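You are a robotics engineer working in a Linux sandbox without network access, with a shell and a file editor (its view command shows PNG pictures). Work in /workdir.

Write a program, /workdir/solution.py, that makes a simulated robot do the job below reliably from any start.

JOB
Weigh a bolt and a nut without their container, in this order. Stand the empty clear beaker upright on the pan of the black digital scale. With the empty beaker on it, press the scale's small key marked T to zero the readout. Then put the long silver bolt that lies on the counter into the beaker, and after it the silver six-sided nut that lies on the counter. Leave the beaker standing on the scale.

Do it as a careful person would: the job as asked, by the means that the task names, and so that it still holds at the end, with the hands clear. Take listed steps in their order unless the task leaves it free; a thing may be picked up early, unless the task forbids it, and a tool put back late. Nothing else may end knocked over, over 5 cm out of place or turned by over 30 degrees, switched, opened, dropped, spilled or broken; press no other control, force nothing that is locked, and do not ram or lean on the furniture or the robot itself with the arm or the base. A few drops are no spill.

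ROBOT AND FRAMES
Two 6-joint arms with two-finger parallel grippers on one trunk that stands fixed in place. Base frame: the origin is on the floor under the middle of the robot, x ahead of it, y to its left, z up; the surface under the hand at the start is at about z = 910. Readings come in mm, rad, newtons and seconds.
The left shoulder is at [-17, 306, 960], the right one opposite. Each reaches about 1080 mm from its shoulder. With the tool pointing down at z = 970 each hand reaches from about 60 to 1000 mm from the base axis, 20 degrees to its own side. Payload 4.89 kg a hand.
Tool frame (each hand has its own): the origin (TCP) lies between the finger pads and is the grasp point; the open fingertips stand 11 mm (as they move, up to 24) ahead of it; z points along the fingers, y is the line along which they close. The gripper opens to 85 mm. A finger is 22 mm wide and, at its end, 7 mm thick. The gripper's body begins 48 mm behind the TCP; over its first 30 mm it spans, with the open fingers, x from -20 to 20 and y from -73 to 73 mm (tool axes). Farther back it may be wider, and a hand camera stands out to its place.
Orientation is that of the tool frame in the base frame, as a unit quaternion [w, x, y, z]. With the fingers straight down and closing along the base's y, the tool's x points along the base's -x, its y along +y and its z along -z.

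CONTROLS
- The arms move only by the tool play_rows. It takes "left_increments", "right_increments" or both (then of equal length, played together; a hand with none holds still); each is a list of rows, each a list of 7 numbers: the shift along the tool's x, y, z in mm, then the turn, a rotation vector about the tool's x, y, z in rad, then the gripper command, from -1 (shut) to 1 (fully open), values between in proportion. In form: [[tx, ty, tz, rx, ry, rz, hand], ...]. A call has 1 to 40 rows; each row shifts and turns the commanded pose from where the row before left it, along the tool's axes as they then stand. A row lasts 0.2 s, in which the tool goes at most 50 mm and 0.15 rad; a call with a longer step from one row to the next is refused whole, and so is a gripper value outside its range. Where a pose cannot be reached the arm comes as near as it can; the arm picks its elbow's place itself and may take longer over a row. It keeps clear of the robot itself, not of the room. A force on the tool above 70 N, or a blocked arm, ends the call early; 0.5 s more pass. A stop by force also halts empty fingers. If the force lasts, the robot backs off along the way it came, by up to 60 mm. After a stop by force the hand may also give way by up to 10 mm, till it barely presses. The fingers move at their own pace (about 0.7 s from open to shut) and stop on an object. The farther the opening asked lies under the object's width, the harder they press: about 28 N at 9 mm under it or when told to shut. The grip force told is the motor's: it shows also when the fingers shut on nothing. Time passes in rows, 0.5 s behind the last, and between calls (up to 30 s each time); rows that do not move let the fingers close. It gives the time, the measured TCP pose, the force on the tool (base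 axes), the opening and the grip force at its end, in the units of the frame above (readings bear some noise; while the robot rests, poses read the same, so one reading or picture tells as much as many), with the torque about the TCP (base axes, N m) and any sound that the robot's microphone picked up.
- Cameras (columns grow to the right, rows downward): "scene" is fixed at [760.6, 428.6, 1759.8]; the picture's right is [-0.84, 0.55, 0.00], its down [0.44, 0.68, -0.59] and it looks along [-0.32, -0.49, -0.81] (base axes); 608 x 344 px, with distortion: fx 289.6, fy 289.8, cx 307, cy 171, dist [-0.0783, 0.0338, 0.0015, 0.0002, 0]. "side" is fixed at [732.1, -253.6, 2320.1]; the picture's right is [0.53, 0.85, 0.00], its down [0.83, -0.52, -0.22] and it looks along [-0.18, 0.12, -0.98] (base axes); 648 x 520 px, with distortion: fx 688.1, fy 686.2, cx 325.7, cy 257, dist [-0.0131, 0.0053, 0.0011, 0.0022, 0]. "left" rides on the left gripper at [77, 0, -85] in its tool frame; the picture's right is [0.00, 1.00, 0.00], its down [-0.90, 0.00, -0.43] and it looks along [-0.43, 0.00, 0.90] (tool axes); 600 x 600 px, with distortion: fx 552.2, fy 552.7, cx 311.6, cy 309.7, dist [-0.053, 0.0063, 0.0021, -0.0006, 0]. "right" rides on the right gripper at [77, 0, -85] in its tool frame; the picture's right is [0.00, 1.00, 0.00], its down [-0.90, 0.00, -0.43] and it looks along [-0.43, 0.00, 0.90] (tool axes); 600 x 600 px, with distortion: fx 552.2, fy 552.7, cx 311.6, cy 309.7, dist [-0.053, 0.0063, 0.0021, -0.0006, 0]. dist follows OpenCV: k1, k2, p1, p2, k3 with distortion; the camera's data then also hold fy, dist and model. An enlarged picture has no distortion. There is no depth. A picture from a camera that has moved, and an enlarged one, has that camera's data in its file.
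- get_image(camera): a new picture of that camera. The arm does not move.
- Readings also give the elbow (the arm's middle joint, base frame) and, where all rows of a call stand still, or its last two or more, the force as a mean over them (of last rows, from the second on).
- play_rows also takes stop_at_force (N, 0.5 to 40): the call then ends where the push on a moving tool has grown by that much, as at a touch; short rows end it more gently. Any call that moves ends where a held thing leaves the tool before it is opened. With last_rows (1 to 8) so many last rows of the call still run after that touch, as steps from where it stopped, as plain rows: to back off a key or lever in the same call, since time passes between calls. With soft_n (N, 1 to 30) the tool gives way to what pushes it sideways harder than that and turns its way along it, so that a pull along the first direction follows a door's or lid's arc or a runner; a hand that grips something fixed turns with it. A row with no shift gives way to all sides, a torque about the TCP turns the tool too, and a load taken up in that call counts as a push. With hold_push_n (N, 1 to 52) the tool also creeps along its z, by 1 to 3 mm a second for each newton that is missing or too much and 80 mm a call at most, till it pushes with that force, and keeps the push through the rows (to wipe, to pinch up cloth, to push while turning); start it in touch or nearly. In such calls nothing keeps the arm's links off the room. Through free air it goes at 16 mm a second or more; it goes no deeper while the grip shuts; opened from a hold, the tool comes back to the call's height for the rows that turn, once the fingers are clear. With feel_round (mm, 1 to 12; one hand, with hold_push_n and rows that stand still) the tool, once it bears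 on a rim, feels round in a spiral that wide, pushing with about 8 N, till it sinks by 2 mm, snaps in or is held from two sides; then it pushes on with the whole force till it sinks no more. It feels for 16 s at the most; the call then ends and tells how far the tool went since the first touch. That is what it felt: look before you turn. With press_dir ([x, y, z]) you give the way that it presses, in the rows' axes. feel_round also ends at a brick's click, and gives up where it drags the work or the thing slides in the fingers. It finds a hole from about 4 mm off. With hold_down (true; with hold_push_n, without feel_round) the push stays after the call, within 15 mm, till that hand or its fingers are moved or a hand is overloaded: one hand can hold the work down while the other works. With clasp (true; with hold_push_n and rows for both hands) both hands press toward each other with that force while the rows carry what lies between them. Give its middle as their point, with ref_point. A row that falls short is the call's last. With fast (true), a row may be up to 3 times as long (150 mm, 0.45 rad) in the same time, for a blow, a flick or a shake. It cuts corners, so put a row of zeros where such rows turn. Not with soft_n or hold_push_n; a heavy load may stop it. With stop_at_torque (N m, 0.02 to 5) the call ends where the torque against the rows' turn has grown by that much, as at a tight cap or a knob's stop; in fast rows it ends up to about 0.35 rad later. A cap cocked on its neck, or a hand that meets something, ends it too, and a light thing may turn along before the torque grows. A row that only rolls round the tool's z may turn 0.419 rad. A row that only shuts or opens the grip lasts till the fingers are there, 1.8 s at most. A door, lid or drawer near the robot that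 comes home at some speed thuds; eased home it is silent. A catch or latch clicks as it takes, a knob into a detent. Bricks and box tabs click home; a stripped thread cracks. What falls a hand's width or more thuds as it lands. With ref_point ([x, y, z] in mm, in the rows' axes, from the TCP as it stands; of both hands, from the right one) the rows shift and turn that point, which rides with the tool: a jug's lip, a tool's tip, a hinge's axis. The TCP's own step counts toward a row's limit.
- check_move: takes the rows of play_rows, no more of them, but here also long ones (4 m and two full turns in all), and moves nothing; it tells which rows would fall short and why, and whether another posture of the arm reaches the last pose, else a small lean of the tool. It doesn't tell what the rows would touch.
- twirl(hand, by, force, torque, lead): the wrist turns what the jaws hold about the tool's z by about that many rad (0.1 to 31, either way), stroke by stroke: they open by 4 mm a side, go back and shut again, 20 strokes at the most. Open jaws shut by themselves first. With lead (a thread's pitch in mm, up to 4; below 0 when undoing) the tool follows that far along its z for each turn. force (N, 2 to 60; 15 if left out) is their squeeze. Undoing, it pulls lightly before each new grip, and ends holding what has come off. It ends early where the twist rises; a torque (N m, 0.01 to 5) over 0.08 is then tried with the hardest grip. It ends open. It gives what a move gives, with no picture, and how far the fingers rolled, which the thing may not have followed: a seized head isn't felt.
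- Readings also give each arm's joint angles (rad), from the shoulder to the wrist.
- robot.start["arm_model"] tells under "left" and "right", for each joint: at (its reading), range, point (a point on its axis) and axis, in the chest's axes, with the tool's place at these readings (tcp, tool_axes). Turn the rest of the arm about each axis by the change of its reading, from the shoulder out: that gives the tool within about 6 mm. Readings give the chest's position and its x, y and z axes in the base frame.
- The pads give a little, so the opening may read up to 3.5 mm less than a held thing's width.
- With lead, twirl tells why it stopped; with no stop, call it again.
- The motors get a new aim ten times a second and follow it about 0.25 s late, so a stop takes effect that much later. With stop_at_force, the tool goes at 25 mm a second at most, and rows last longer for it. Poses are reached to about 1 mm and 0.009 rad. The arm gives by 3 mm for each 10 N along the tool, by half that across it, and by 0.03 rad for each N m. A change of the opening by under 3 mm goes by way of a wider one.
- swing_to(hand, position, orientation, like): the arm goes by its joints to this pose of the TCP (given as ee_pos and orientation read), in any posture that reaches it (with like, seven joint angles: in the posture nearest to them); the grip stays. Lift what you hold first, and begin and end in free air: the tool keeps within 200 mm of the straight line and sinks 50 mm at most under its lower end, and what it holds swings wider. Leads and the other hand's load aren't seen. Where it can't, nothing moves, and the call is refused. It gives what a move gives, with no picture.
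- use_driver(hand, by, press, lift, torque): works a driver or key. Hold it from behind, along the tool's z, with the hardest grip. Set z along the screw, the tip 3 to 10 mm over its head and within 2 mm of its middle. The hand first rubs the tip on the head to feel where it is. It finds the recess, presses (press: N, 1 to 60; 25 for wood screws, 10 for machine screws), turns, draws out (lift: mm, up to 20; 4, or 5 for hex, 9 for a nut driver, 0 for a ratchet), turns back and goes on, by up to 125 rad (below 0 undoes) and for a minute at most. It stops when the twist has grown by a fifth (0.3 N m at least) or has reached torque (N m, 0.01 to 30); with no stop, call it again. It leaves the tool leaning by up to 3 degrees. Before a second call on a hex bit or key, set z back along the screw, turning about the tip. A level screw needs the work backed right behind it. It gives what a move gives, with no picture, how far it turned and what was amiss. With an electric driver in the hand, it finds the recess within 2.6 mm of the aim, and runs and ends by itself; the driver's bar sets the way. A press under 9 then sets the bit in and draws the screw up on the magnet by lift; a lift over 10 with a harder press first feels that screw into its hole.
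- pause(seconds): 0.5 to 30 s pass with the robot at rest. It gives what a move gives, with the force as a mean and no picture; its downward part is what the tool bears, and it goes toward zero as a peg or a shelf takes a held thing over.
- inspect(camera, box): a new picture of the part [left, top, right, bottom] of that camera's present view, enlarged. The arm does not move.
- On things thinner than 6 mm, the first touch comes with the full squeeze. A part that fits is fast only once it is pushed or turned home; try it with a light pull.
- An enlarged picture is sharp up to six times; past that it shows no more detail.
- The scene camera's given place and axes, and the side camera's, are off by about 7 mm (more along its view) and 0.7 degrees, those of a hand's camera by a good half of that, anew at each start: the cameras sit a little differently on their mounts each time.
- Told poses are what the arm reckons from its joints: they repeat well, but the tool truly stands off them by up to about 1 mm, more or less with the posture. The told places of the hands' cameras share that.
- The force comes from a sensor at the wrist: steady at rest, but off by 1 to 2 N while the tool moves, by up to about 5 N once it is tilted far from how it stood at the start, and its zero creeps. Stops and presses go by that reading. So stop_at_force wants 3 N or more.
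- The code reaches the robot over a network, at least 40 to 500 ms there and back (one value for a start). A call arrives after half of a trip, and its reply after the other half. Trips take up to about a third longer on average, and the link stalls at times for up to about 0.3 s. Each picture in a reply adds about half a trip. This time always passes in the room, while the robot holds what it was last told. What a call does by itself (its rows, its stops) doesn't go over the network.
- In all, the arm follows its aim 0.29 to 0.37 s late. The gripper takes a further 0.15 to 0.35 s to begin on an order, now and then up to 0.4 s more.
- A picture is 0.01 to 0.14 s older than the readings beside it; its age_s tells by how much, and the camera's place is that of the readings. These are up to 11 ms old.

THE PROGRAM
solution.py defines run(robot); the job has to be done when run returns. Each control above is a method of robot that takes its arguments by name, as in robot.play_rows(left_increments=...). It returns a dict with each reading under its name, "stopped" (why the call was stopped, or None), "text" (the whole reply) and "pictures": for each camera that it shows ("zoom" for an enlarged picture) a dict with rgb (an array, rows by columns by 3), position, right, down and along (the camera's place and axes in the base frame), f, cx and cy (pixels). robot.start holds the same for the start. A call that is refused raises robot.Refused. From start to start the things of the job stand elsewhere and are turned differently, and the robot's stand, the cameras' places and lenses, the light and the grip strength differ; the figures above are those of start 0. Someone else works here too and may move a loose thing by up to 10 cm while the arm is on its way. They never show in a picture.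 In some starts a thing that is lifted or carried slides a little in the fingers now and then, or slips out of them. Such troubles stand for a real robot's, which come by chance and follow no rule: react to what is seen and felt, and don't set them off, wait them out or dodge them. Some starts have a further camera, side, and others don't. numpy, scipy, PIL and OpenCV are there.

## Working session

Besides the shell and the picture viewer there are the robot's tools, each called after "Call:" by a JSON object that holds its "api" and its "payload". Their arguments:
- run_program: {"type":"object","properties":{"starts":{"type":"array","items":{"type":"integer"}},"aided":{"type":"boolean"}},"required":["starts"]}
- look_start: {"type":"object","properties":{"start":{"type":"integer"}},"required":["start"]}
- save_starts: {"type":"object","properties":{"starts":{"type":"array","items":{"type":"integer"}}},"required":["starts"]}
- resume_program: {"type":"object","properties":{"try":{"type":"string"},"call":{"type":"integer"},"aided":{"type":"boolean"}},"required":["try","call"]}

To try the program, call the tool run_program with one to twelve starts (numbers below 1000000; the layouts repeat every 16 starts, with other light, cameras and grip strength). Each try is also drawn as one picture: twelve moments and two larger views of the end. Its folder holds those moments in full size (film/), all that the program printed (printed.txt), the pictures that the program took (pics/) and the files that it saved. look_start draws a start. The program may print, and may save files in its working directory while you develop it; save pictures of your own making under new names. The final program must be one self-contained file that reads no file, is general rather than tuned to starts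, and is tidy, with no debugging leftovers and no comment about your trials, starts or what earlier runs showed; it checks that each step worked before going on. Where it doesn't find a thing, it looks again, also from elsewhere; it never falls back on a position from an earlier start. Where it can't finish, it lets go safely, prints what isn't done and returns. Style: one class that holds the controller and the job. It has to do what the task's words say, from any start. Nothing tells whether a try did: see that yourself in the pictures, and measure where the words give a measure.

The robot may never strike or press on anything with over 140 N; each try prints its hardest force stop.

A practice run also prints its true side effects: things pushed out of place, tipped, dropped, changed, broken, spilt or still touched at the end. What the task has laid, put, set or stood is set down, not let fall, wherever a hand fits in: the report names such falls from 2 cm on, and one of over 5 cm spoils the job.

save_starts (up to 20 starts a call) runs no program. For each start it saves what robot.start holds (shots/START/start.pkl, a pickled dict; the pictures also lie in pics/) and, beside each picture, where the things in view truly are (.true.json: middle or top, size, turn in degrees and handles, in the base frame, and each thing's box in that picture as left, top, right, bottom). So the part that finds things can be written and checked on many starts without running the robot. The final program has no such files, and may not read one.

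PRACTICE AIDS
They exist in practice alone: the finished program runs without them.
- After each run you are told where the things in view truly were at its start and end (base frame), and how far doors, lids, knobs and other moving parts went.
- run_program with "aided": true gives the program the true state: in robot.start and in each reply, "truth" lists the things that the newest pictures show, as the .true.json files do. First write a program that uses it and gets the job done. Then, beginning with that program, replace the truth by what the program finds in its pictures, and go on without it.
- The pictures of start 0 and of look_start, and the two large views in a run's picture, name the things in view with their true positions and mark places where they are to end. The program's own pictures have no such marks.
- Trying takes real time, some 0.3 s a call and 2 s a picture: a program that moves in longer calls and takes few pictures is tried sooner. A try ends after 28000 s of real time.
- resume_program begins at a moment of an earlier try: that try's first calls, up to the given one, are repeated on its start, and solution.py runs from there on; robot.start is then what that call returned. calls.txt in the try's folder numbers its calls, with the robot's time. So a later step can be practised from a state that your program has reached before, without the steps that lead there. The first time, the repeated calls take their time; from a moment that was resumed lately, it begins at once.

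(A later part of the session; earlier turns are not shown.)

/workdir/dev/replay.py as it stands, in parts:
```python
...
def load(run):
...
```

Call:
{"api": "run_program", "payload": {"starts": [1000,1001,1002,1003,1004,1005,1006,1007,1008,1009,1010,1011]}}

```text
start 1000: the program ran to its end; ended at 220 s after 110 calls; force stops 0; side effects: none; picture: runs/017_start1000/film.png
truly, at the start (base frame, mm): lab beaker middle [486.0, -498.0, 957.0], turned 67.0 degrees; kitchen scale pan top [632.0, -50.0, 928.0], turned -90.0 degrees; kitchen scale tare button middle [528.0, -105.0, 929.0], slid to -0.0 (shut 0.0, open 2.0); 40 mm M5 bolt middle [371.0, 49.0, 914.0], turned 144.0 degrees; M8 nut middle [806.0, 335.0, 913.0], turned 13.0 degrees; kitchen scale middle [614.0, -50.0, 919.0], turned -90.0 degrees; insulating tape middle [594.0, 280.0, 919.0], turned -90.0 degrees; black printer door middle [648.0, -592.0, 1132.0], turned to 0.0 degrees (shut 0.0, open 100.0)
truly, at the end (base frame, mm): lab beaker middle [631.0, -50.0, 975.0], turned 66.0 degrees; kitchen scale pan top [632.0, -50.0, 928.0], turned -90.0 degrees; kitchen scale tare button middle [528.0, -105.0, 929.0], slid to -0.0 (shut 0.0, open 2.0); 40 mm M5 bolt middle [628.0, -45.0, 935.0], turned 80.0 degrees; M8 nut middle [637.0, -43.0, 938.0], turned 32.0 degrees; small carton right flap middle [540.0, 583.0, 1020.0], turned to -0.0 degrees (shut 0.0, open 150.0); black printer door middle [648.0, -592.0, 1132.0], turned to 0.0 degrees (shut 0.0, open 100.0); small carton left flap middle [540.0, 688.0, 1020.0], turned to -0.0 degrees (shut 0.0, open 150.0); small carton middle [540.0, 635.0, 964.0], turned -90.0 degrees; black printer head middle [770.0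, -576.0, 1240.0], slid to -0.0 (shut -70.0, open 100.0); large carton right flap middle [613.0, 842.0, 1075.0], turned to -0.0 degrees (shut 0.0, open 150.0)
truly, parts that move: kitchen scale tare button slides from 0 (shut) to 2 (open) mm: -0 at the start, -0 to 1.5 on the way, -0 at the end; black printer door turns from 0 (shut) to 100 (open) degrees: 0 at the start, 0 to 0 on the way, 0 at the end; small carton right flap turns from 0 (shut) to 150 (open) degrees: -0 at the start, -0 to -0 on the way, -0 at the end; small carton left flap turns from 0 (shut) to 150 (open) degrees: -0 at the start, -0 to -0 on the way, -0 at the end; large carton right flap turns from 0 (shut) to 150 (open) degrees: -0 at the start, -0 to -0 on the way, -0 at the end; black printer head slides from -70 (shut) to 100 (open) mm: -0 at the start, -0 to -0 on the way, -0 at the end
Done: find the scale
Done: stand the beaker on the scale
Done: zero the readout
Done: put the bolt into the beaker
Done: put the nut into the beaker

start 1001: the program ran to its end; ended at 196 s after 108 calls; force stops 0; side effects: none; picture: runs/017_start1001/film.png
truly, at the start (base frame, mm): lab beaker middle [493.0, -613.0, 957.0], turned 119.0 degrees; kitchen scale pan top [538.0, -169.0, 928.0], turned -90.0 degrees; kitchen scale tare button middle [434.0, -224.0, 929.0], slid to -0.0 (shut 0.0, open 2.0); 40 mm M5 bolt middle [463.0, 55.0, 914.0], turned 143.0 degrees; M8 nut middle [782.0, 89.0, 913.0], turned 45.0 degrees; kitchen scale middle [520.0, -169.0, 919.0], turned -90.0 degrees; insulating tape middle [500.0, 161.0, 919.0], turned -90.0 degrees
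truly, at the end (base frame, mm): lab beaker middle [542.0, -170.0, 975.0], turned 118.0 degrees; kitchen scale pan top [538.0, -169.0, 928.0], turned -90.0 degrees; kitchen scale tare button middle [434.0, -224.0, 929.0], slid to -0.0 (shut 0.0, open 2.0); 40 mm M5 bolt middle [548.0, -173.0, 935.0], turned 108.0 degrees; M8 nut middle [529.0, -167.0, 938.0], turned 93.0 degrees; black printer door middle [648.0, -542.0, 1132.0], turned to 0.0 degrees (shut 0.0, open 100.0); black printer head middle [770.0, -526.0, 1240.0], slid to -0.0 (shut -70.0, open 100.0)
truly, parts that move: kitchen scale tare button slides from 0 (shut) to 2 (open) mm: -0 at the start, -0 to 1.6 on the way, -0 at the end; small carton right flap turns from 0 (shut) to 150 (open) degrees: -0 at the start, -0 to -0 on the way, -0 at the end; small carton left flap turns from 0 (shut) to 150 (open) degrees: -0 at the start, -0 to -0 on the way, -0 at the end; black printer door turns from 0 (shut) to 100 (open) degrees: 0 at the start, 0 to 0 on the way, 0 at the end; black printer head slides from -70 (shut) to 100 (open) mm: -0 at the start, -0 to -0 on the way, -0 at the end
Done: find the scale
Done: stand the beaker on the scale
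Done: zero the readout
Done: put the bolt into the beaker
Done: put the nut into the beaker

start 1002: the program ran to its end; ended at 243 s after 105 calls; force stops 0; side effects: none; picture: runs/017_start1002/film.png
truly, at the start (base frame, mm): lab beaker middle [593.0, -270.0, 957.0], turned 71.0 degrees; kitchen scale pan top [689.0, 0.0, 928.0], turned -90.0 degrees; kitchen scale tare button middle [585.0, -55.0, 929.0], slid to -0.0 (shut 0.0, open 2.0); 40 mm M5 bolt middle [357.0, 229.0, 914.0], turned 83.0 degrees; M8 nut middle [879.0, 79.0, 913.0], turned 74.0 degrees
truly, at the end (base frame, mm): lab beaker middle [689.0, -4.0, 975.0], turned 70.0 degrees; kitchen scale pan top [689.0, 0.0, 928.0], turned -90.0 degrees; kitchen scale tare button middle [585.0, -55.0, 929.0], slid to -0.0 (shut 0.0, open 2.0); 40 mm M5 bolt middle [690.0, -4.0, 935.0], turned 122.0 degrees; M8 nut middle [697.0, 13.0, 938.0], turned -37.0 degrees; black printer door middle [648.0, -542.0, 1132.0], turned to 0.0 degrees (shut 0.0, open 100.0); small carton middle [540.0, 685.0, 964.0], turned -90.0 degrees; black printer head middle [770.0, -526.0, 1240.0], slid to -0.0 (shut -70.0, open 100.0)
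truly, parts that move: kitchen scale tare button slides from 0 (shut) to 2 (open) mm: -0 at the start, -0 to 1.5 on the way, -0 at the end; small carton right flap turns from 0 (shut) to 150 (open) degrees: -0 at the start, -0 to -0 on the way, -0 at the end; small carton left flap turns from 0 (shut) to 150 (open) degrees: -0 at the start, -0 to -0 on the way, -0 at the end; black printer door turns from 0 (shut) to 100 (open) degrees: 0 at the start, 0 to 0 on the way, 0 at the end; black printer head slides from -70 (shut) to 100 (open) mm: -0 at the start, -0 to -0 on the way, -0 at the end
Done: find the scale
Done: stand the beaker on the scale
Done: zero the readout
Done: put the bolt into the beaker
Done: put the nut into the beaker

start 1003: the program ran to its end; ended at 212 s after 110 calls; force stops 0; side effects: none; picture: runs/017_start1003/film.png
truly, at the start (base frame, mm): lab beaker middle [439.0, -621.0, 957.0], turned -43.0 degrees; kitchen scale pan top [538.0, -220.0, 928.0], turned -90.0 degrees; kitchen scale tare button middle [434.0, -275.0, 929.0], slid to -0.0 (shut 0.0, open 2.0); 40 mm M5 bolt middle [600.0, -24.0, 914.0], turned 112.0 degrees; M8 nut middle [415.0, -111.0, 913.0], turned -67.0 degrees; black printer door middle [648.0, -592.0, 1132.0], turned to 0.0 degrees (shut 0.0, open 100.0); black printer head middle [770.0, -576.0, 1240.0], slid to -0.0 (shut -70.0, open 100.0); kitchen scale middle [520.0, -220.0, 919.0], turned -90.0 degrees; insulating tape middle [500.0, 110.0, 919.0], turned -90.0 degrees; black 3D printer middle [800.0, -614.0, 1113.0], turned -90.0 degrees
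truly, at the end (base frame, mm): lab beaker middle [535.0, -219.0, 975.0], turned -44.0 degrees; kitchen scale pan top [538.0, -220.0, 928.0], turned -90.0 degrees; kitchen scale tare button middle [434.0, -275.0, 929.0], slid to -0.0 (shut 0.0, open 2.0); 40 mm M5 bolt middle [536.0, -218.0, 935.0], turned 78.0 degrees; M8 nut middle [537.0, -217.0, 941.0], turned -97.0 degrees; small carton right flap middle [540.0, 583.0, 1020.0], turned to -0.0 degrees (shut 0.0, open 150.0); black printer door middle [648.0, -592.0, 1132.0], turned to 0.0 degrees (shut 0.0, open 100.0); small carton left flap middle [540.0, 688.0, 1020.0], turned to -0.0 degrees (shut 0.0, open 150.0); small carton middle [540.0, 635.0, 964.0], turned -90.0 degrees; black printer head middle [770.0, -576.0, 1240.0], slid to -0.0 (shut -70.0, open 100.0)
truly, parts that move: kitchen scale tare button slides from 0 (shut) to 2 (open) mm: -0 at the start, -0 to 1.5 on the way, -0 at the end; black printer door turns from 0 (shut) to 100 (open) degrees: 0 at the start, 0 to 0 on the way, 0 at the end; black printer head slides from -70 (shut) to 100 (open) mm: -0 at the start, -0 to -0 on the way, -0 at the end; small carton right flap turns from 0 (shut) to 150 (open) degrees: -0 at the start, -0 to -0 on the way, -0 at the end; small carton left flap turns from 0 (shut) to 150 (open) degrees: -0 at the start, -0 to -0 on the way, -0 at the end
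Done: find the scale
Done: stand the beaker on the scale
Done: zero the readout
Done: put the bolt into the beaker
Done: put the nut into the beaker

start 1004: the program ran to its end; ended at 226 s after 121 calls; force stops 0; side effects: none; picture: runs/017_start1004/film.png
truly, at the start (base frame, mm): lab beaker middle [421.0, -146.0, 957.0], turned -96.0 degrees; kitchen scale pan top [538.0, 125.0, 928.0], turned -90.0 degrees; kitchen scale tare button middle [434.0, 70.0, 929.0], slid to -0.0 (shut 0.0, open 2.0); 40 mm M5 bolt middle [647.0, 282.0, 914.0], turned -138.0 degrees; M8 nut middle [690.0, 440.0, 913.0], turned 148.0 degrees; insulating tape middle [500.0, 455.0, 919.0], turned -90.0 degrees; kitchen scale middle [520.0, 125.0, 919.0], turned -90.0 degrees
truly, at the end (base frame, mm): lab beaker middle [538.0, 126.0, 975.0], turned -97.0 degrees; kitchen scale pan top [538.0, 125.0, 928.0], turned -90.0 degrees; kitchen scale tare button middle [434.0, 70.0, 929.0], slid to -0.0 (shut 0.0, open 2.0); 40 mm M5 bolt middle [531.0, 128.0, 935.0], turned -78.0 degrees; M8 nut middle [557.0, 123.0, 938.0], turned 83.0 degrees; black printer door middle [648.0, -542.0, 1132.0], turned to 0.0 degrees (shut 0.0, open 100.0); small carton right flap middle [540.0, 633.0, 1020.0], turned to -0.0 degrees (shut 0.0, open 150.0); small carton left flap middle [540.0, 738.0, 1020.0], turned to -0.0 degrees (shut 0.0, open 150.0); insulating tape middle [500.0, 455.0, 919.0], turned -90.0 degrees; small carton middle [540.0, 685.0, 964.0], turned -90.0 degrees; black printer head middle [770.0, -526.0, 1240.0], slid to -0.0 (shut -70.0, open 100.0)
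truly, parts that move: kitchen scale tare button slides from 0 (shut) to 2 (open) mm: -0 at the start, -0 to 1.5 on the way, -0 at the end; small carton right flap turns from 0 (shut) to 150 (open) degrees: -0 at the start, -0 to -0 on the way, -0 at the end; small carton left flap turns from 0 (shut) to 150 (open) degrees: -0 at the start, -0 to -0 on the way, -0 at the end; black printer door turns from 0 (shut) to 100 (open) degrees: 0 at the start, 0 to 0 on the way, 0 at the end; black printer head slides from -70 (shut) to 100 (open) mm: -0 at the start, -0 to -0 on the way, -0 at the end; large carton right flap turns from 0 (shut) to 150 (open) degrees: -0 at the start, -0 to -0 on the way, -0 at the end
Done: find the scale
Done: stand the beaker on the scale
Done: zero the readout
Done: put the bolt into the beaker
Trying to put the nut into the beaker: the nut slipped out of the fingers
Done: put the nut into the beaker

start 1005: the program ran to its end; ended at 296 s after 151 calls; force stops 0; side effects: none; picture: runs/017_start1005/film.png
truly, at the start (base frame, mm): lab beaker middle [789.0, -286.0, 957.0], turned -35.0 degrees; kitchen scale pan top [618.0, -50.0, 928.0], turned -90.0 degrees; kitchen scale tare button middle [514.0, -105.0, 929.0], slid to -0.0 (shut 0.0, open 2.0); 40 mm M5 bolt middle [444.0, 293.0, 914.0], turned 91.0 degrees; M8 nut middle [636.0, 377.0, 913.0], turned -77.0 degrees; kitchen scale middle [600.0, -50.0, 919.0], turned -90.0 degrees
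truly, at the end (base frame, mm): lab beaker middle [615.0, -50.0, 975.0], turned -36.0 degrees; kitchen scale pan top [618.0, -50.0, 928.0], turned -90.0 degrees; kitchen scale tare button middle [514.0, -105.0, 929.0], slid to -0.0 (shut 0.0, open 2.0); 40 mm M5 bolt middle [611.0, -55.0, 936.0], turned 157.0 degrees; M8 nut middle [622.0, -32.0, 938.0], turned 26.0 degrees; small carton right flap middle [540.0, 583.0, 1020.0], turned to -0.0 degrees (shut 0.0, open 150.0); black printer door middle [648.0, -592.0, 1132.0], turned to 0.0 degrees (shut 0.0, open 100.0); small carton left flap middle [540.0, 688.0, 1020.0], turned to -0.0 degrees (shut 0.0, open 150.0); small carton middle [540.0, 635.0, 964.0], turned -90.0 degrees; black printer head middle [770.0, -576.0, 1240.0], slid to -0.0 (shut -70.0, open 100.0)
truly, parts that move: kitchen scale tare button slides from 0 (shut) to 2 (open) mm: -0 at the start, -0 to 1.5 on the way, -0 at the end; small carton right flap turns from 0 (shut) to 150 (open) degrees: -0 at the start, -0 to -0 on the way, -0 at the end; small carton left flap turns from 0 (shut) to 150 (open) degrees: -0 at the start, -0 to -0 on the way, -0 at the end; black printer door turns from 0 (shut) to 100 (open) degrees: 0 at the start, 0 to 0 on the way, 0 at the end; black printer head slides from -70 (shut) to 100 (open) mm: -0 at the start, -0 to -0 on the way, -0 at the end
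Done: find the scale
Done: stand the beaker on the scale
Done: zero the readout
Done: put the bolt into the beaker
Trying to put the nut into the beaker: the nut slipped out of the fingers
Trying to put the nut into the beaker: the nut slipped out of the fingers
Done: put the nut into the beaker

start 1006: the program ran to its end; ended at 190 s after 103 calls; force stops 0; side effects: none; picture: runs/017_start1006/film.png
truly, at the start (base frame, mm): lab beaker middle [394.0, -124.0, 957.0], turned -69.0 degrees; kitchen scale pan top [538.0, 193.0, 928.0], turned -90.0 degrees; kitchen scale tare button middle [434.0, 138.0, 929.0], slid to -0.0 (shut 0.0, open 2.0); 40 mm M5 bolt middle [373.0, 226.0, 914.0], turned -120.0 degrees; M8 nut middle [508.0, 362.0, 913.0], turned -114.0 degrees; small carton right flap middle [540.0, 633.0, 1020.0], turned to -0.0 degrees (shut 0.0, open 150.0); insulating tape middle [500.0, 523.0, 919.0], turned -90.0 degrees; small carton middle [540.0, 685.0, 964.0], turned -90.0 degrees; kitchen scale middle [520.0, 193.0, 919.0], turned -90.0 degrees
truly, at the end (base frame, mm): lab beaker middle [537.0, 195.0, 975.0], turned -69.0 degrees; kitchen scale pan top [538.0, 193.0, 928.0], turned -90.0 degrees; kitchen scale tare button middle [434.0, 138.0, 929.0], slid to -0.0 (shut 0.0, open 2.0); 40 mm M5 bolt middle [521.0, 196.0, 935.0], turned -103.0 degrees; M8 nut middle [537.0, 195.0, 935.0], turned -150.0 degrees; black printer door middle [648.0, -542.0, 1132.0], turned to 0.0 degrees (shut 0.0, open 100.0); small carton right flap middle [540.0, 633.0, 1020.0], turned to -0.0 degrees (shut 0.0, open 150.0); insulating tape middle [500.0, 523.0, 919.0], turned -90.0 degrees; small carton middle [540.0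, 685.0, 964.0], turned -90.0 degrees; black printer head middle [770.0, -526.0, 1240.0], slid to -0.0 (shut -70.0, open 100.0)
truly, parts that move: kitchen scale tare button slides from 0 (shut) to 2 (open) mm: -0 at the start, -0 to 1.5 on the way, -0 at the end; small carton right flap turns from 0 (shut) to 150 (open) degrees: -0 at the start, -0 to -0 on the way, -0 at the end; small carton left flap turns from 0 (shut) to 150 (open) degrees: -0 at the start, -0 to -0 on the way, -0 at the end; black printer door turns from 0 (shut) to 100 (open) degrees: 0 at the start, 0 to 0 on the way, 0 at the end; black printer head slides from -70 (shut) to 100 (open) mm: -0 at the start, -0 to -0 on the way, -0 at the end
Done: find the scale
Done: stand the beaker on the scale
Done: zero the readout
Done: put the bolt into the beaker
Done: put the nut into the beaker

start 1007: the program ran to its end; ended at 181 s after 101 calls; force stops 0; side effects: none; picture: runs/017_start1007/film.png
truly, at the start (base frame, mm): lab beaker middle [362.0, -49.0, 957.0], turned -30.0 degrees; kitchen scale pan top [609.0, 50.0, 928.0], turned -90.0 degrees; kitchen scale tare button middle [505.0, -5.0, 929.0], slid to -0.0 (shut 0.0, open 2.0); 40 mm M5 bolt middle [690.0, 168.0, 914.0], turned 170.0 degrees; M8 nut middle [814.0, 366.0, 913.0], turned -135.0 degrees; insulating tape middle [571.0, 380.0, 919.0], turned -90.0 degrees; kitchen scale middle [591.0, 50.0, 919.0], turned -90.0 degrees; black printer door middle [598.0, -492.0, 1132.0], turned to 0.0 degrees (shut 0.0, open 100.0); black printer head middle [720.0, -476.0, 1240.0], slid to -0.0 (shut -70.0, open 100.0)
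truly, at the end (base frame, mm): lab beaker middle [605.0, 51.0, 975.0], turned -29.0 degrees; kitchen scale pan top [609.0, 50.0, 928.0], turned -90.0 degrees; kitchen scale tare button middle [505.0, -5.0, 929.0], slid to -0.0 (shut 0.0, open 2.0); 40 mm M5 bolt middle [605.0, 43.0, 935.0], turned 82.0 degrees; M8 nut middle [613.0, 53.0, 938.0], turned 145.0 degrees; black printer door middle [598.0, -492.0, 1132.0], turned to 0.0 degrees (shut 0.0, open 100.0); small carton right flap middle [490.0, 683.0, 1020.0], turned to -0.0 degrees (shut 0.0, open 150.0); black printer head middle [720.0, -476.0, 1240.0], slid to -0.0 (shut -70.0, open 100.0); small carton left flap middle [490.0, 788.0, 1020.0], turned to -0.0 degrees (shut 0.0, open 150.0); small carton middle [490.0, 735.0, 964.0], turned -90.0 degrees; insulating tape middle [571.0, 380.0, 919.0], turned -90.0 degrees; black 3D printer middle [750.0, -514.0, 1113.0], turned -90.0 degrees
truly, parts that move: kitchen scale tare button slides from 0 (shut) to 2 (open) mm: -0 at the start, -0 to 1.5 on the way, -0 at the end; black printer door turns from 0 (shut) to 100 (open) degrees: 0 at the start, 0 to 0 on the way, 0 at the end; black printer head slides from -70 (shut) to 100 (open) mm: -0 at the start, -0 to -0 on the way, -0 at the end; small carton right flap turns from 0 (shut) to 150 (open) degrees: -0 at the start, -0 to -0 on the way, -0 at the end; small carton left flap turns from 0 (shut) to 150 (open) degrees: -0 at the start, -0 to -0 on the way, -0 at the end
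Done: find the scale
Done: stand the beaker on the scale
Done: zero the readout
Done: put the bolt into the beaker
Done: put the nut into the beaker

start 1008: the program ran to its end; ended at 207 s after 116 calls; force stops 0; side effects: none; picture: runs/017_start1008/film.png
truly, at the start (base frame, mm): lab beaker middle [537.0, -502.0, 957.0], turned 161.0 degrees; kitchen scale pan top [538.0, -54.0, 928.0], turned -90.0 degrees; kitchen scale tare button middle [434.0, -109.0, 929.0], slid to -0.0 (shut 0.0, open 2.0); 40 mm M5 bolt middle [670.0, 263.0, 914.0], turned -24.0 degrees; M8 nut middle [746.0, 126.0, 913.0], turned 134.0 degrees; black printer door middle [648.0, -542.0, 1132.0], turned to 0.0 degrees (shut 0.0, open 100.0); black printer head middle [770.0, -526.0, 1240.0], slid to -0.0 (shut -70.0, open 100.0); kitchen scale middle [520.0, -54.0, 919.0], turned -90.0 degrees; insulating tape middle [500.0, 276.0, 919.0], turned -90.0 degrees
truly, at the end (base frame, mm): lab beaker middle [540.0, -54.0, 975.0], turned 161.0 degrees; kitchen scale pan top [538.0, -54.0, 928.0], turned -90.0 degrees; kitchen scale tare button middle [434.0, -109.0, 929.0], slid to -0.0 (shut 0.0, open 2.0); 40 mm M5 bolt middle [542.0, -45.0, 934.0], turned -45.0 degrees; M8 nut middle [528.0, -51.0, 935.0], turned 86.0 degrees; black printer door middle [648.0, -542.0, 1132.0], turned to 0.0 degrees (shut 0.0, open 100.0); small carton right flap middle [540.0, 633.0, 1020.0], turned to -0.0 degrees (shut 0.0, open 150.0); small carton middle [540.0, 685.0, 964.0], turned -90.0 degrees; black printer head middle [770.0, -526.0, 1240.0], slid to -0.0 (shut -70.0, open 100.0); insulating tape middle [500.0, 276.0, 919.0], turned -90.0 degrees
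truly, parts that move: kitchen scale tare button slides from 0 (shut) to 2 (open) mm: -0 at the start, -0 to 1.5 on the way, -0 at the end; black printer door turns from 0 (shut) to 100 (open) degrees: 0 at the start, 0 to 0 on the way, 0 at the end; black printer head slides from -70 (shut) to 100 (open) mm: -0 at the start, -0 to -0 on the way, -0 at the end; small carton right flap turns from 0 (shut) to 150 (open) degrees: -0 at the start, -0 to -0 on the way, -0 at the end; small carton left flap turns from 0 (shut) to 150 (open) degrees: -0 at the start, -0 to -0 on the way, -0 at the end
Done: find the scale
Done: stand the beaker on the scale
Done: zero the readout
Done: put the bolt into the beaker
Done: put the nut into the beaker

start 1009: the program ran to its end; ended at 204 s after 103 calls; force stops 0; side effects: none; picture: runs/017_start1009/film.png
truly, at the start (base frame, mm): lab beaker middle [663.0, -293.0, 957.0], turned 35.0 degrees; kitchen scale pan top [538.0, 67.0, 928.0], turned -90.0 degrees; kitchen scale tare button middle [434.0, 12.0, 929.0], slid to -0.0 (shut 0.0, open 2.0); 40 mm M5 bolt middle [612.0, 220.0, 914.0], turned -3.0 degrees; M8 nut middle [804.0, 194.0, 913.0], turned 66.0 degrees; kitchen scale middle [520.0, 67.0, 919.0], turned -90.0 degrees; black printer door middle [648.0, -542.0, 1132.0], turned to 0.0 degrees (shut 0.0, open 100.0)
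truly, at the end (base frame, mm): lab beaker middle [536.0, 67.0, 975.0], turned 35.0 degrees; kitchen scale pan top [538.0, 67.0, 928.0], turned -90.0 degrees; kitchen scale tare button middle [434.0, 12.0, 929.0], slid to -0.0 (shut 0.0, open 2.0); 40 mm M5 bolt middle [525.0, 70.0, 936.0], turned -81.0 degrees; M8 nut middle [543.0, 72.0, 935.0], turned 42.0 degrees; black printer door middle [648.0, -542.0, 1132.0], turned to 0.0 degrees (shut 0.0, open 100.0); small carton right flap middle [540.0, 633.0, 1020.0], turned to -0.0 degrees (shut 0.0, open 150.0); small carton middle [540.0, 685.0, 964.0], turned -90.0 degrees; insulating tape middle [500.0, 397.0, 919.0], turned -90.0 degrees; black printer head middle [770.0, -526.0, 1240.0], slid to -0.0 (shut -70.0, open 100.0)
truly, parts that move: kitchen scale tare button slides from 0 (shut) to 2 (open) mm: -0 at the start, -0 to 1.5 on the way, -0 at the end; black printer door turns from 0 (shut) to 100 (open) degrees: 0 at the start, 0 to 0 on the way, 0 at the end; small carton right flap turns from 0 (shut) to 150 (open) degrees: -0 at the start, -0 to -0 on the way, -0 at the end; small carton left flap turns from 0 (shut) to 150 (open) degrees: -0 at the start, -0 to -0 on the way, -0 at the end; black printer head slides from -70 (shut) to 100 (open) mm: -0 at the start, -0 to -0 on the way, -0 at the end
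Done: find the scale
Done: stand the beaker on the scale
Done: zero the readout
Done: put the bolt into the beaker
Done: put the nut into the beaker

start 1010: the program ran to its end; ended at 265 s after 133 calls; force stops 0; side effects: none; picture: runs/017_start1010/film.png
truly, at the start (base frame, mm): lab beaker middle [588.0, -285.0, 957.0], turned 179.0 degrees; kitchen scale pan top [703.0, 50.0, 928.0], turned -90.0 degrees; kitchen scale tare button middle [599.0, -5.0, 929.0], slid to -0.0 (shut 0.0, open 2.0); 40 mm M5 bolt middle [456.0, 142.0, 914.0], turned 40.0 degrees; M8 nut middle [787.0, 215.0, 913.0], turned -112.0 degrees; black printer door middle [648.0, -492.0, 1132.0], turned to 0.0 degrees (shut 0.0, open 100.0); black printer head middle [770.0, -476.0, 1240.0], slid to -0.0 (shut -70.0, open 100.0); kitchen scale middle [685.0, 50.0, 919.0], turned -90.0 degrees; insulating tape middle [665.0, 380.0, 919.0], turned -90.0 degrees
truly, at the end (base frame, mm): lab beaker middle [705.0, 50.0, 975.0], turned 176.0 degrees; kitchen scale pan top [703.0, 50.0, 928.0], turned -90.0 degrees; kitchen scale tare button middle [599.0, -5.0, 929.0], slid to -0.0 (shut 0.0, open 2.0); 40 mm M5 bolt middle [708.0, 48.0, 935.0], turned 82.0 degrees; M8 nut middle [692.0, 57.0, 938.0], turned -91.0 degrees; black printer door middle [648.0, -492.0, 1132.0], turned to 0.0 degrees (shut 0.0, open 100.0); small carton right flap middle [540.0, 683.0, 1020.0], turned to -0.0 degrees (shut 0.0, open 150.0); black printer head middle [770.0, -476.0, 1240.0], slid to -0.0 (shut -70.0, open 100.0); small carton middle [540.0, 735.0, 964.0], turned -90.0 degrees
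truly, parts that move: kitchen scale tare button slides from 0 (shut) to 2 (open) mm: -0 at the start, -0 to 1.5 on the way, -0 at the end; black printer door turns from 0 (shut) to 100 (open) degrees: 0 at the start, 0 to 0 on the way, 0 at the end; black printer head slides from -70 (shut) to 100 (open) mm: -0 at the start, -0 to -0 on the way, -0 at the end; small carton right flap turns from 0 (shut) to 150 (open) degrees: -0 at the start, -0 to -0 on the way, -0 at the end; small carton left flap turns from 0 (shut) to 150 (open) degrees: -0 at the start, -0 to -0 on the way, -0 at the end
Done: find the scale
Trying to stand the beaker on the scale: the beaker slid in the fingers
Done: stand the beaker on the scale
Done: zero the readout
Done: put the bolt into the beaker
Trying to put the nut into the beaker: the nut slipped out of the fingers
Done: put the nut into the beaker

start 1011: the program ran to its end; ended at 202 s after 105 calls; force stops 0; side effects: none; picture: runs/017_start1011/film.png
truly, at the start (base frame, mm): lab beaker middle [500.0, -443.0, 957.0], turned 69.0 degrees; kitchen scale pan top [538.0, -133.0, 928.0], turned -90.0 degrees; kitchen scale tare button middle [434.0, -188.0, 929.0], slid to -0.0 (shut 0.0, open 2.0); 40 mm M5 bolt middle [459.0, 288.0, 914.0], turned 40.0 degrees; M8 nut middle [701.0, 166.0, 913.0], turned -113.0 degrees; black printer door middle [648.0, -542.0, 1132.0], turned to 0.0 degrees (shut 0.0, open 100.0); black printer head middle [770.0, -526.0, 1240.0], slid to -0.0 (shut -70.0, open 100.0); insulating tape middle [500.0, 197.0, 919.0], turned -90.0 degrees; kitchen scale middle [520.0, -133.0, 919.0], turned -90.0 degrees; black 3D printer middle [800.0, -564.0, 1113.0], turned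 -90.0 degrees
truly, at the end (base frame, mm): lab beaker middle [538.0, -134.0, 975.0], turned 69.0 degrees; kitchen scale pan top [538.0, -133.0, 928.0], turned -90.0 degrees; kitchen scale tare button middle [434.0, -188.0, 929.0], slid to -0.0 (shut 0.0, open 2.0); 40 mm M5 bolt middle [545.0, -137.0, 935.0], turned 96.0 degrees; M8 nut middle [524.0, -128.0, 935.0], turned -20.0 degrees; black printer door middle [648.0, -542.0, 1132.0], turned to 0.0 degrees (shut 0.0, open 100.0); small carton right flap middle [540.0, 633.0, 1020.0], turned to -0.0 degrees (shut 0.0, open 150.0); small carton middle [540.0, 685.0, 964.0], turned -90.0 degrees; black printer head middle [770.0, -526.0, 1240.0], slid to -0.0 (shut -70.0, open 100.0)
truly, parts that move: kitchen scale tare button slides from 0 (shut) to 2 (open) mm: -0 at the start, -0 to 1.5 on the way, -0 at the end; black printer door turns from 0 (shut) to 100 (open) degrees: 0 at the start, 0 to 0 on the way, 0 at the end; black printer head slides from -70 (shut) to 100 (open) mm: -0 at the start, -0 to -0 on the way, -0 at the end; small carton right flap turns from 0 (shut) to 150 (open) degrees: -0 at the start, -0 to -0 on the way, -0 at the end; small carton left flap turns from 0 (shut) to 150 (open) degrees: -0 at the start, -0 to -0 on the way, -0 at the end
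Done: find the scale
Done: stand the beaker on the scale
Done: zero the readout
Done: put the bolt into the beaker
Done: put the nut into the beaker
```

```bash
cd /workdir && ls runs/017_start1005 runs/017_start1005/film && ls runs/017_start1005/pics | head -80 | tr '\n' ' ' && cat runs/017_start1005/pics/$(ls runs/017_start1005/pics | grep json | tail -1) && tail -5 runs/017_start1005/calls.txt
```

```text
runs/017_start1005:
calls.txt
film
film.png
pics
printed.txt
solution.py

runs/017_start1005/film:
00_0s.png
01_14s.png
02_36s.png
03_60s.png
04_80s.png
05_100s.png
06_121s.png
07_147s.png
08_176s.png
09_212s.png
10_251s.png
11_296s.png
000_left.json 000_left.png 000_right.json 000_right.png 000_scene.json 000_scene.png 000_side.json 000_side.png 001_scene.json 001_scene.png 002_side.json 002_side.png 005_left.json 005_left.png 007_right.json 007_right.png 010_left.json 010_left.png 012_left.json 012_left.png 015_left.json 015_left.png 017_left.json 017_left.png 021_right.json 021_right.png 024_right.json 024_right.png 026_right.json 026_right.png 029_right.json 029_right.png 033_left.json 033_left.png 036_left.json 036_left.png 040_right.json 040_right.png 042_right.json 042_right.png 048_right.json 048_right.png 050_right.json 050_right.png 053_right.json 053_right.png 055_right.json 055_right.png 060_right.json 060_right.png 064_right.json 064_right.png 073_right.json 073_right.png 076_right.json 076_right.png 084_right.json 084_right.png 088_left.json 088_left.png 091_left.json 091_left.png 094_left.json 094_left.png 099_left.json 099_left.png 106_left.json 106_left.png 114_left.json 114_left.png 117_left.json 117_left.png 120_left.json 120_left.png 124_left.json 124_left.png 133_left.json 133_left.png 135_left.json 135_left.png {"position": [616.6, -50.4, 1236.5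], "right": [0.939, -0.3438, -0.0044], "down": [-0.3438, -0.939, 0.0025], "along": [-0.005, -0.0009, -1.0], "f": 552.2, "cx": 311.6, "cy": 309.7, "fy": 552.7, "dist": [-0.053, 0.0063, 0.0021, -0.0006, 0], "model": "radial", "age_s": 0.028}147 287.3 s play_rows
148 289.1 s play_rows
149 289.2 s get_image
150 294.0 s play_rows
151 295.6 s play_rows
```

View /workdir/runs/017_start1005/film.png

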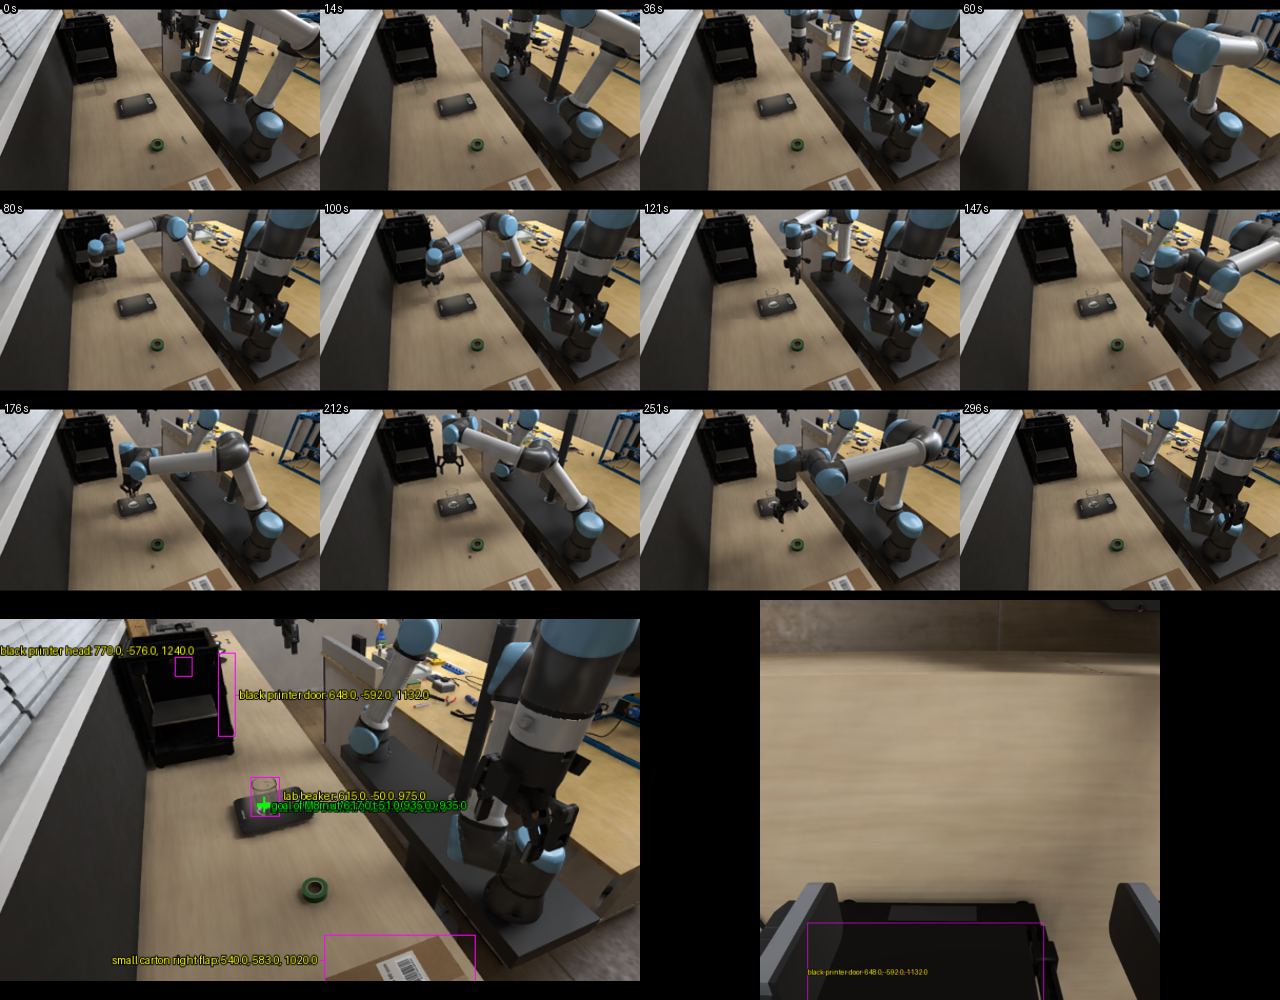

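```bash
cd /workdir && cat > dev/ends.py <<'EOF'
import sys,glob,json,re,numpy as np,cv2
def strip(d):
    out=[]
    for j in sorted(glob.glob(d+'/pics/*.json')):
        c=json.load(open(j))
        if c['along'][2]<-0.9995 and abs(c['position'][2]-1237)<6:
            im=cv2.imread(j[:-5]+'.png'); K=np.array([[c['f'],0,c['cx']],[0,c.get('fy',c['f']),c['cy']],[0,0,1]])
            im=cv2.undistort(im,K,np.array(c['dist'],float))
            R=np.array([c['right'],c['down'],c['along']]); p=np.array(c['position'])
            s=1.0
            G=np.array([[0,-s,p[0]+55],[-s,0,p[1]+55],[0,0,928.0]])-np.outer(p,[0,0,1])
            out.append(cv2.warpPerspective(im,K@R@G,(110,185),flags=cv2.WARP_INVERSE_MAP|cv2.INTER_AREA))
    if len(out)>3: out=[out[0],out[-2],out[-1]]
    out+= [np.zeros((185,110,3),np.uint8)]*(3-len(out))
    im=np.hstack(out+[np.full((185,6,3),255,np.uint8)]); cv2.putText(im,d.split('start')[1],(2,12),0,0.45,(0,255,255),1); return im
ims=[strip(d) for a in sys.argv[1:] for d in sorted(glob.glob(f'/workdir/runs/{a}_*'))]
ims+=[np.zeros_like(ims[0])]*(-len(ims)%4)
cv2.imwrite('/workdir/dev/m.png',np.vstack([np.hstack(ims[i:i+4]) for i in range(0,len(ims),4)]))
EOF
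python3 dev/ends.py 017
```

```text
(no output)
```

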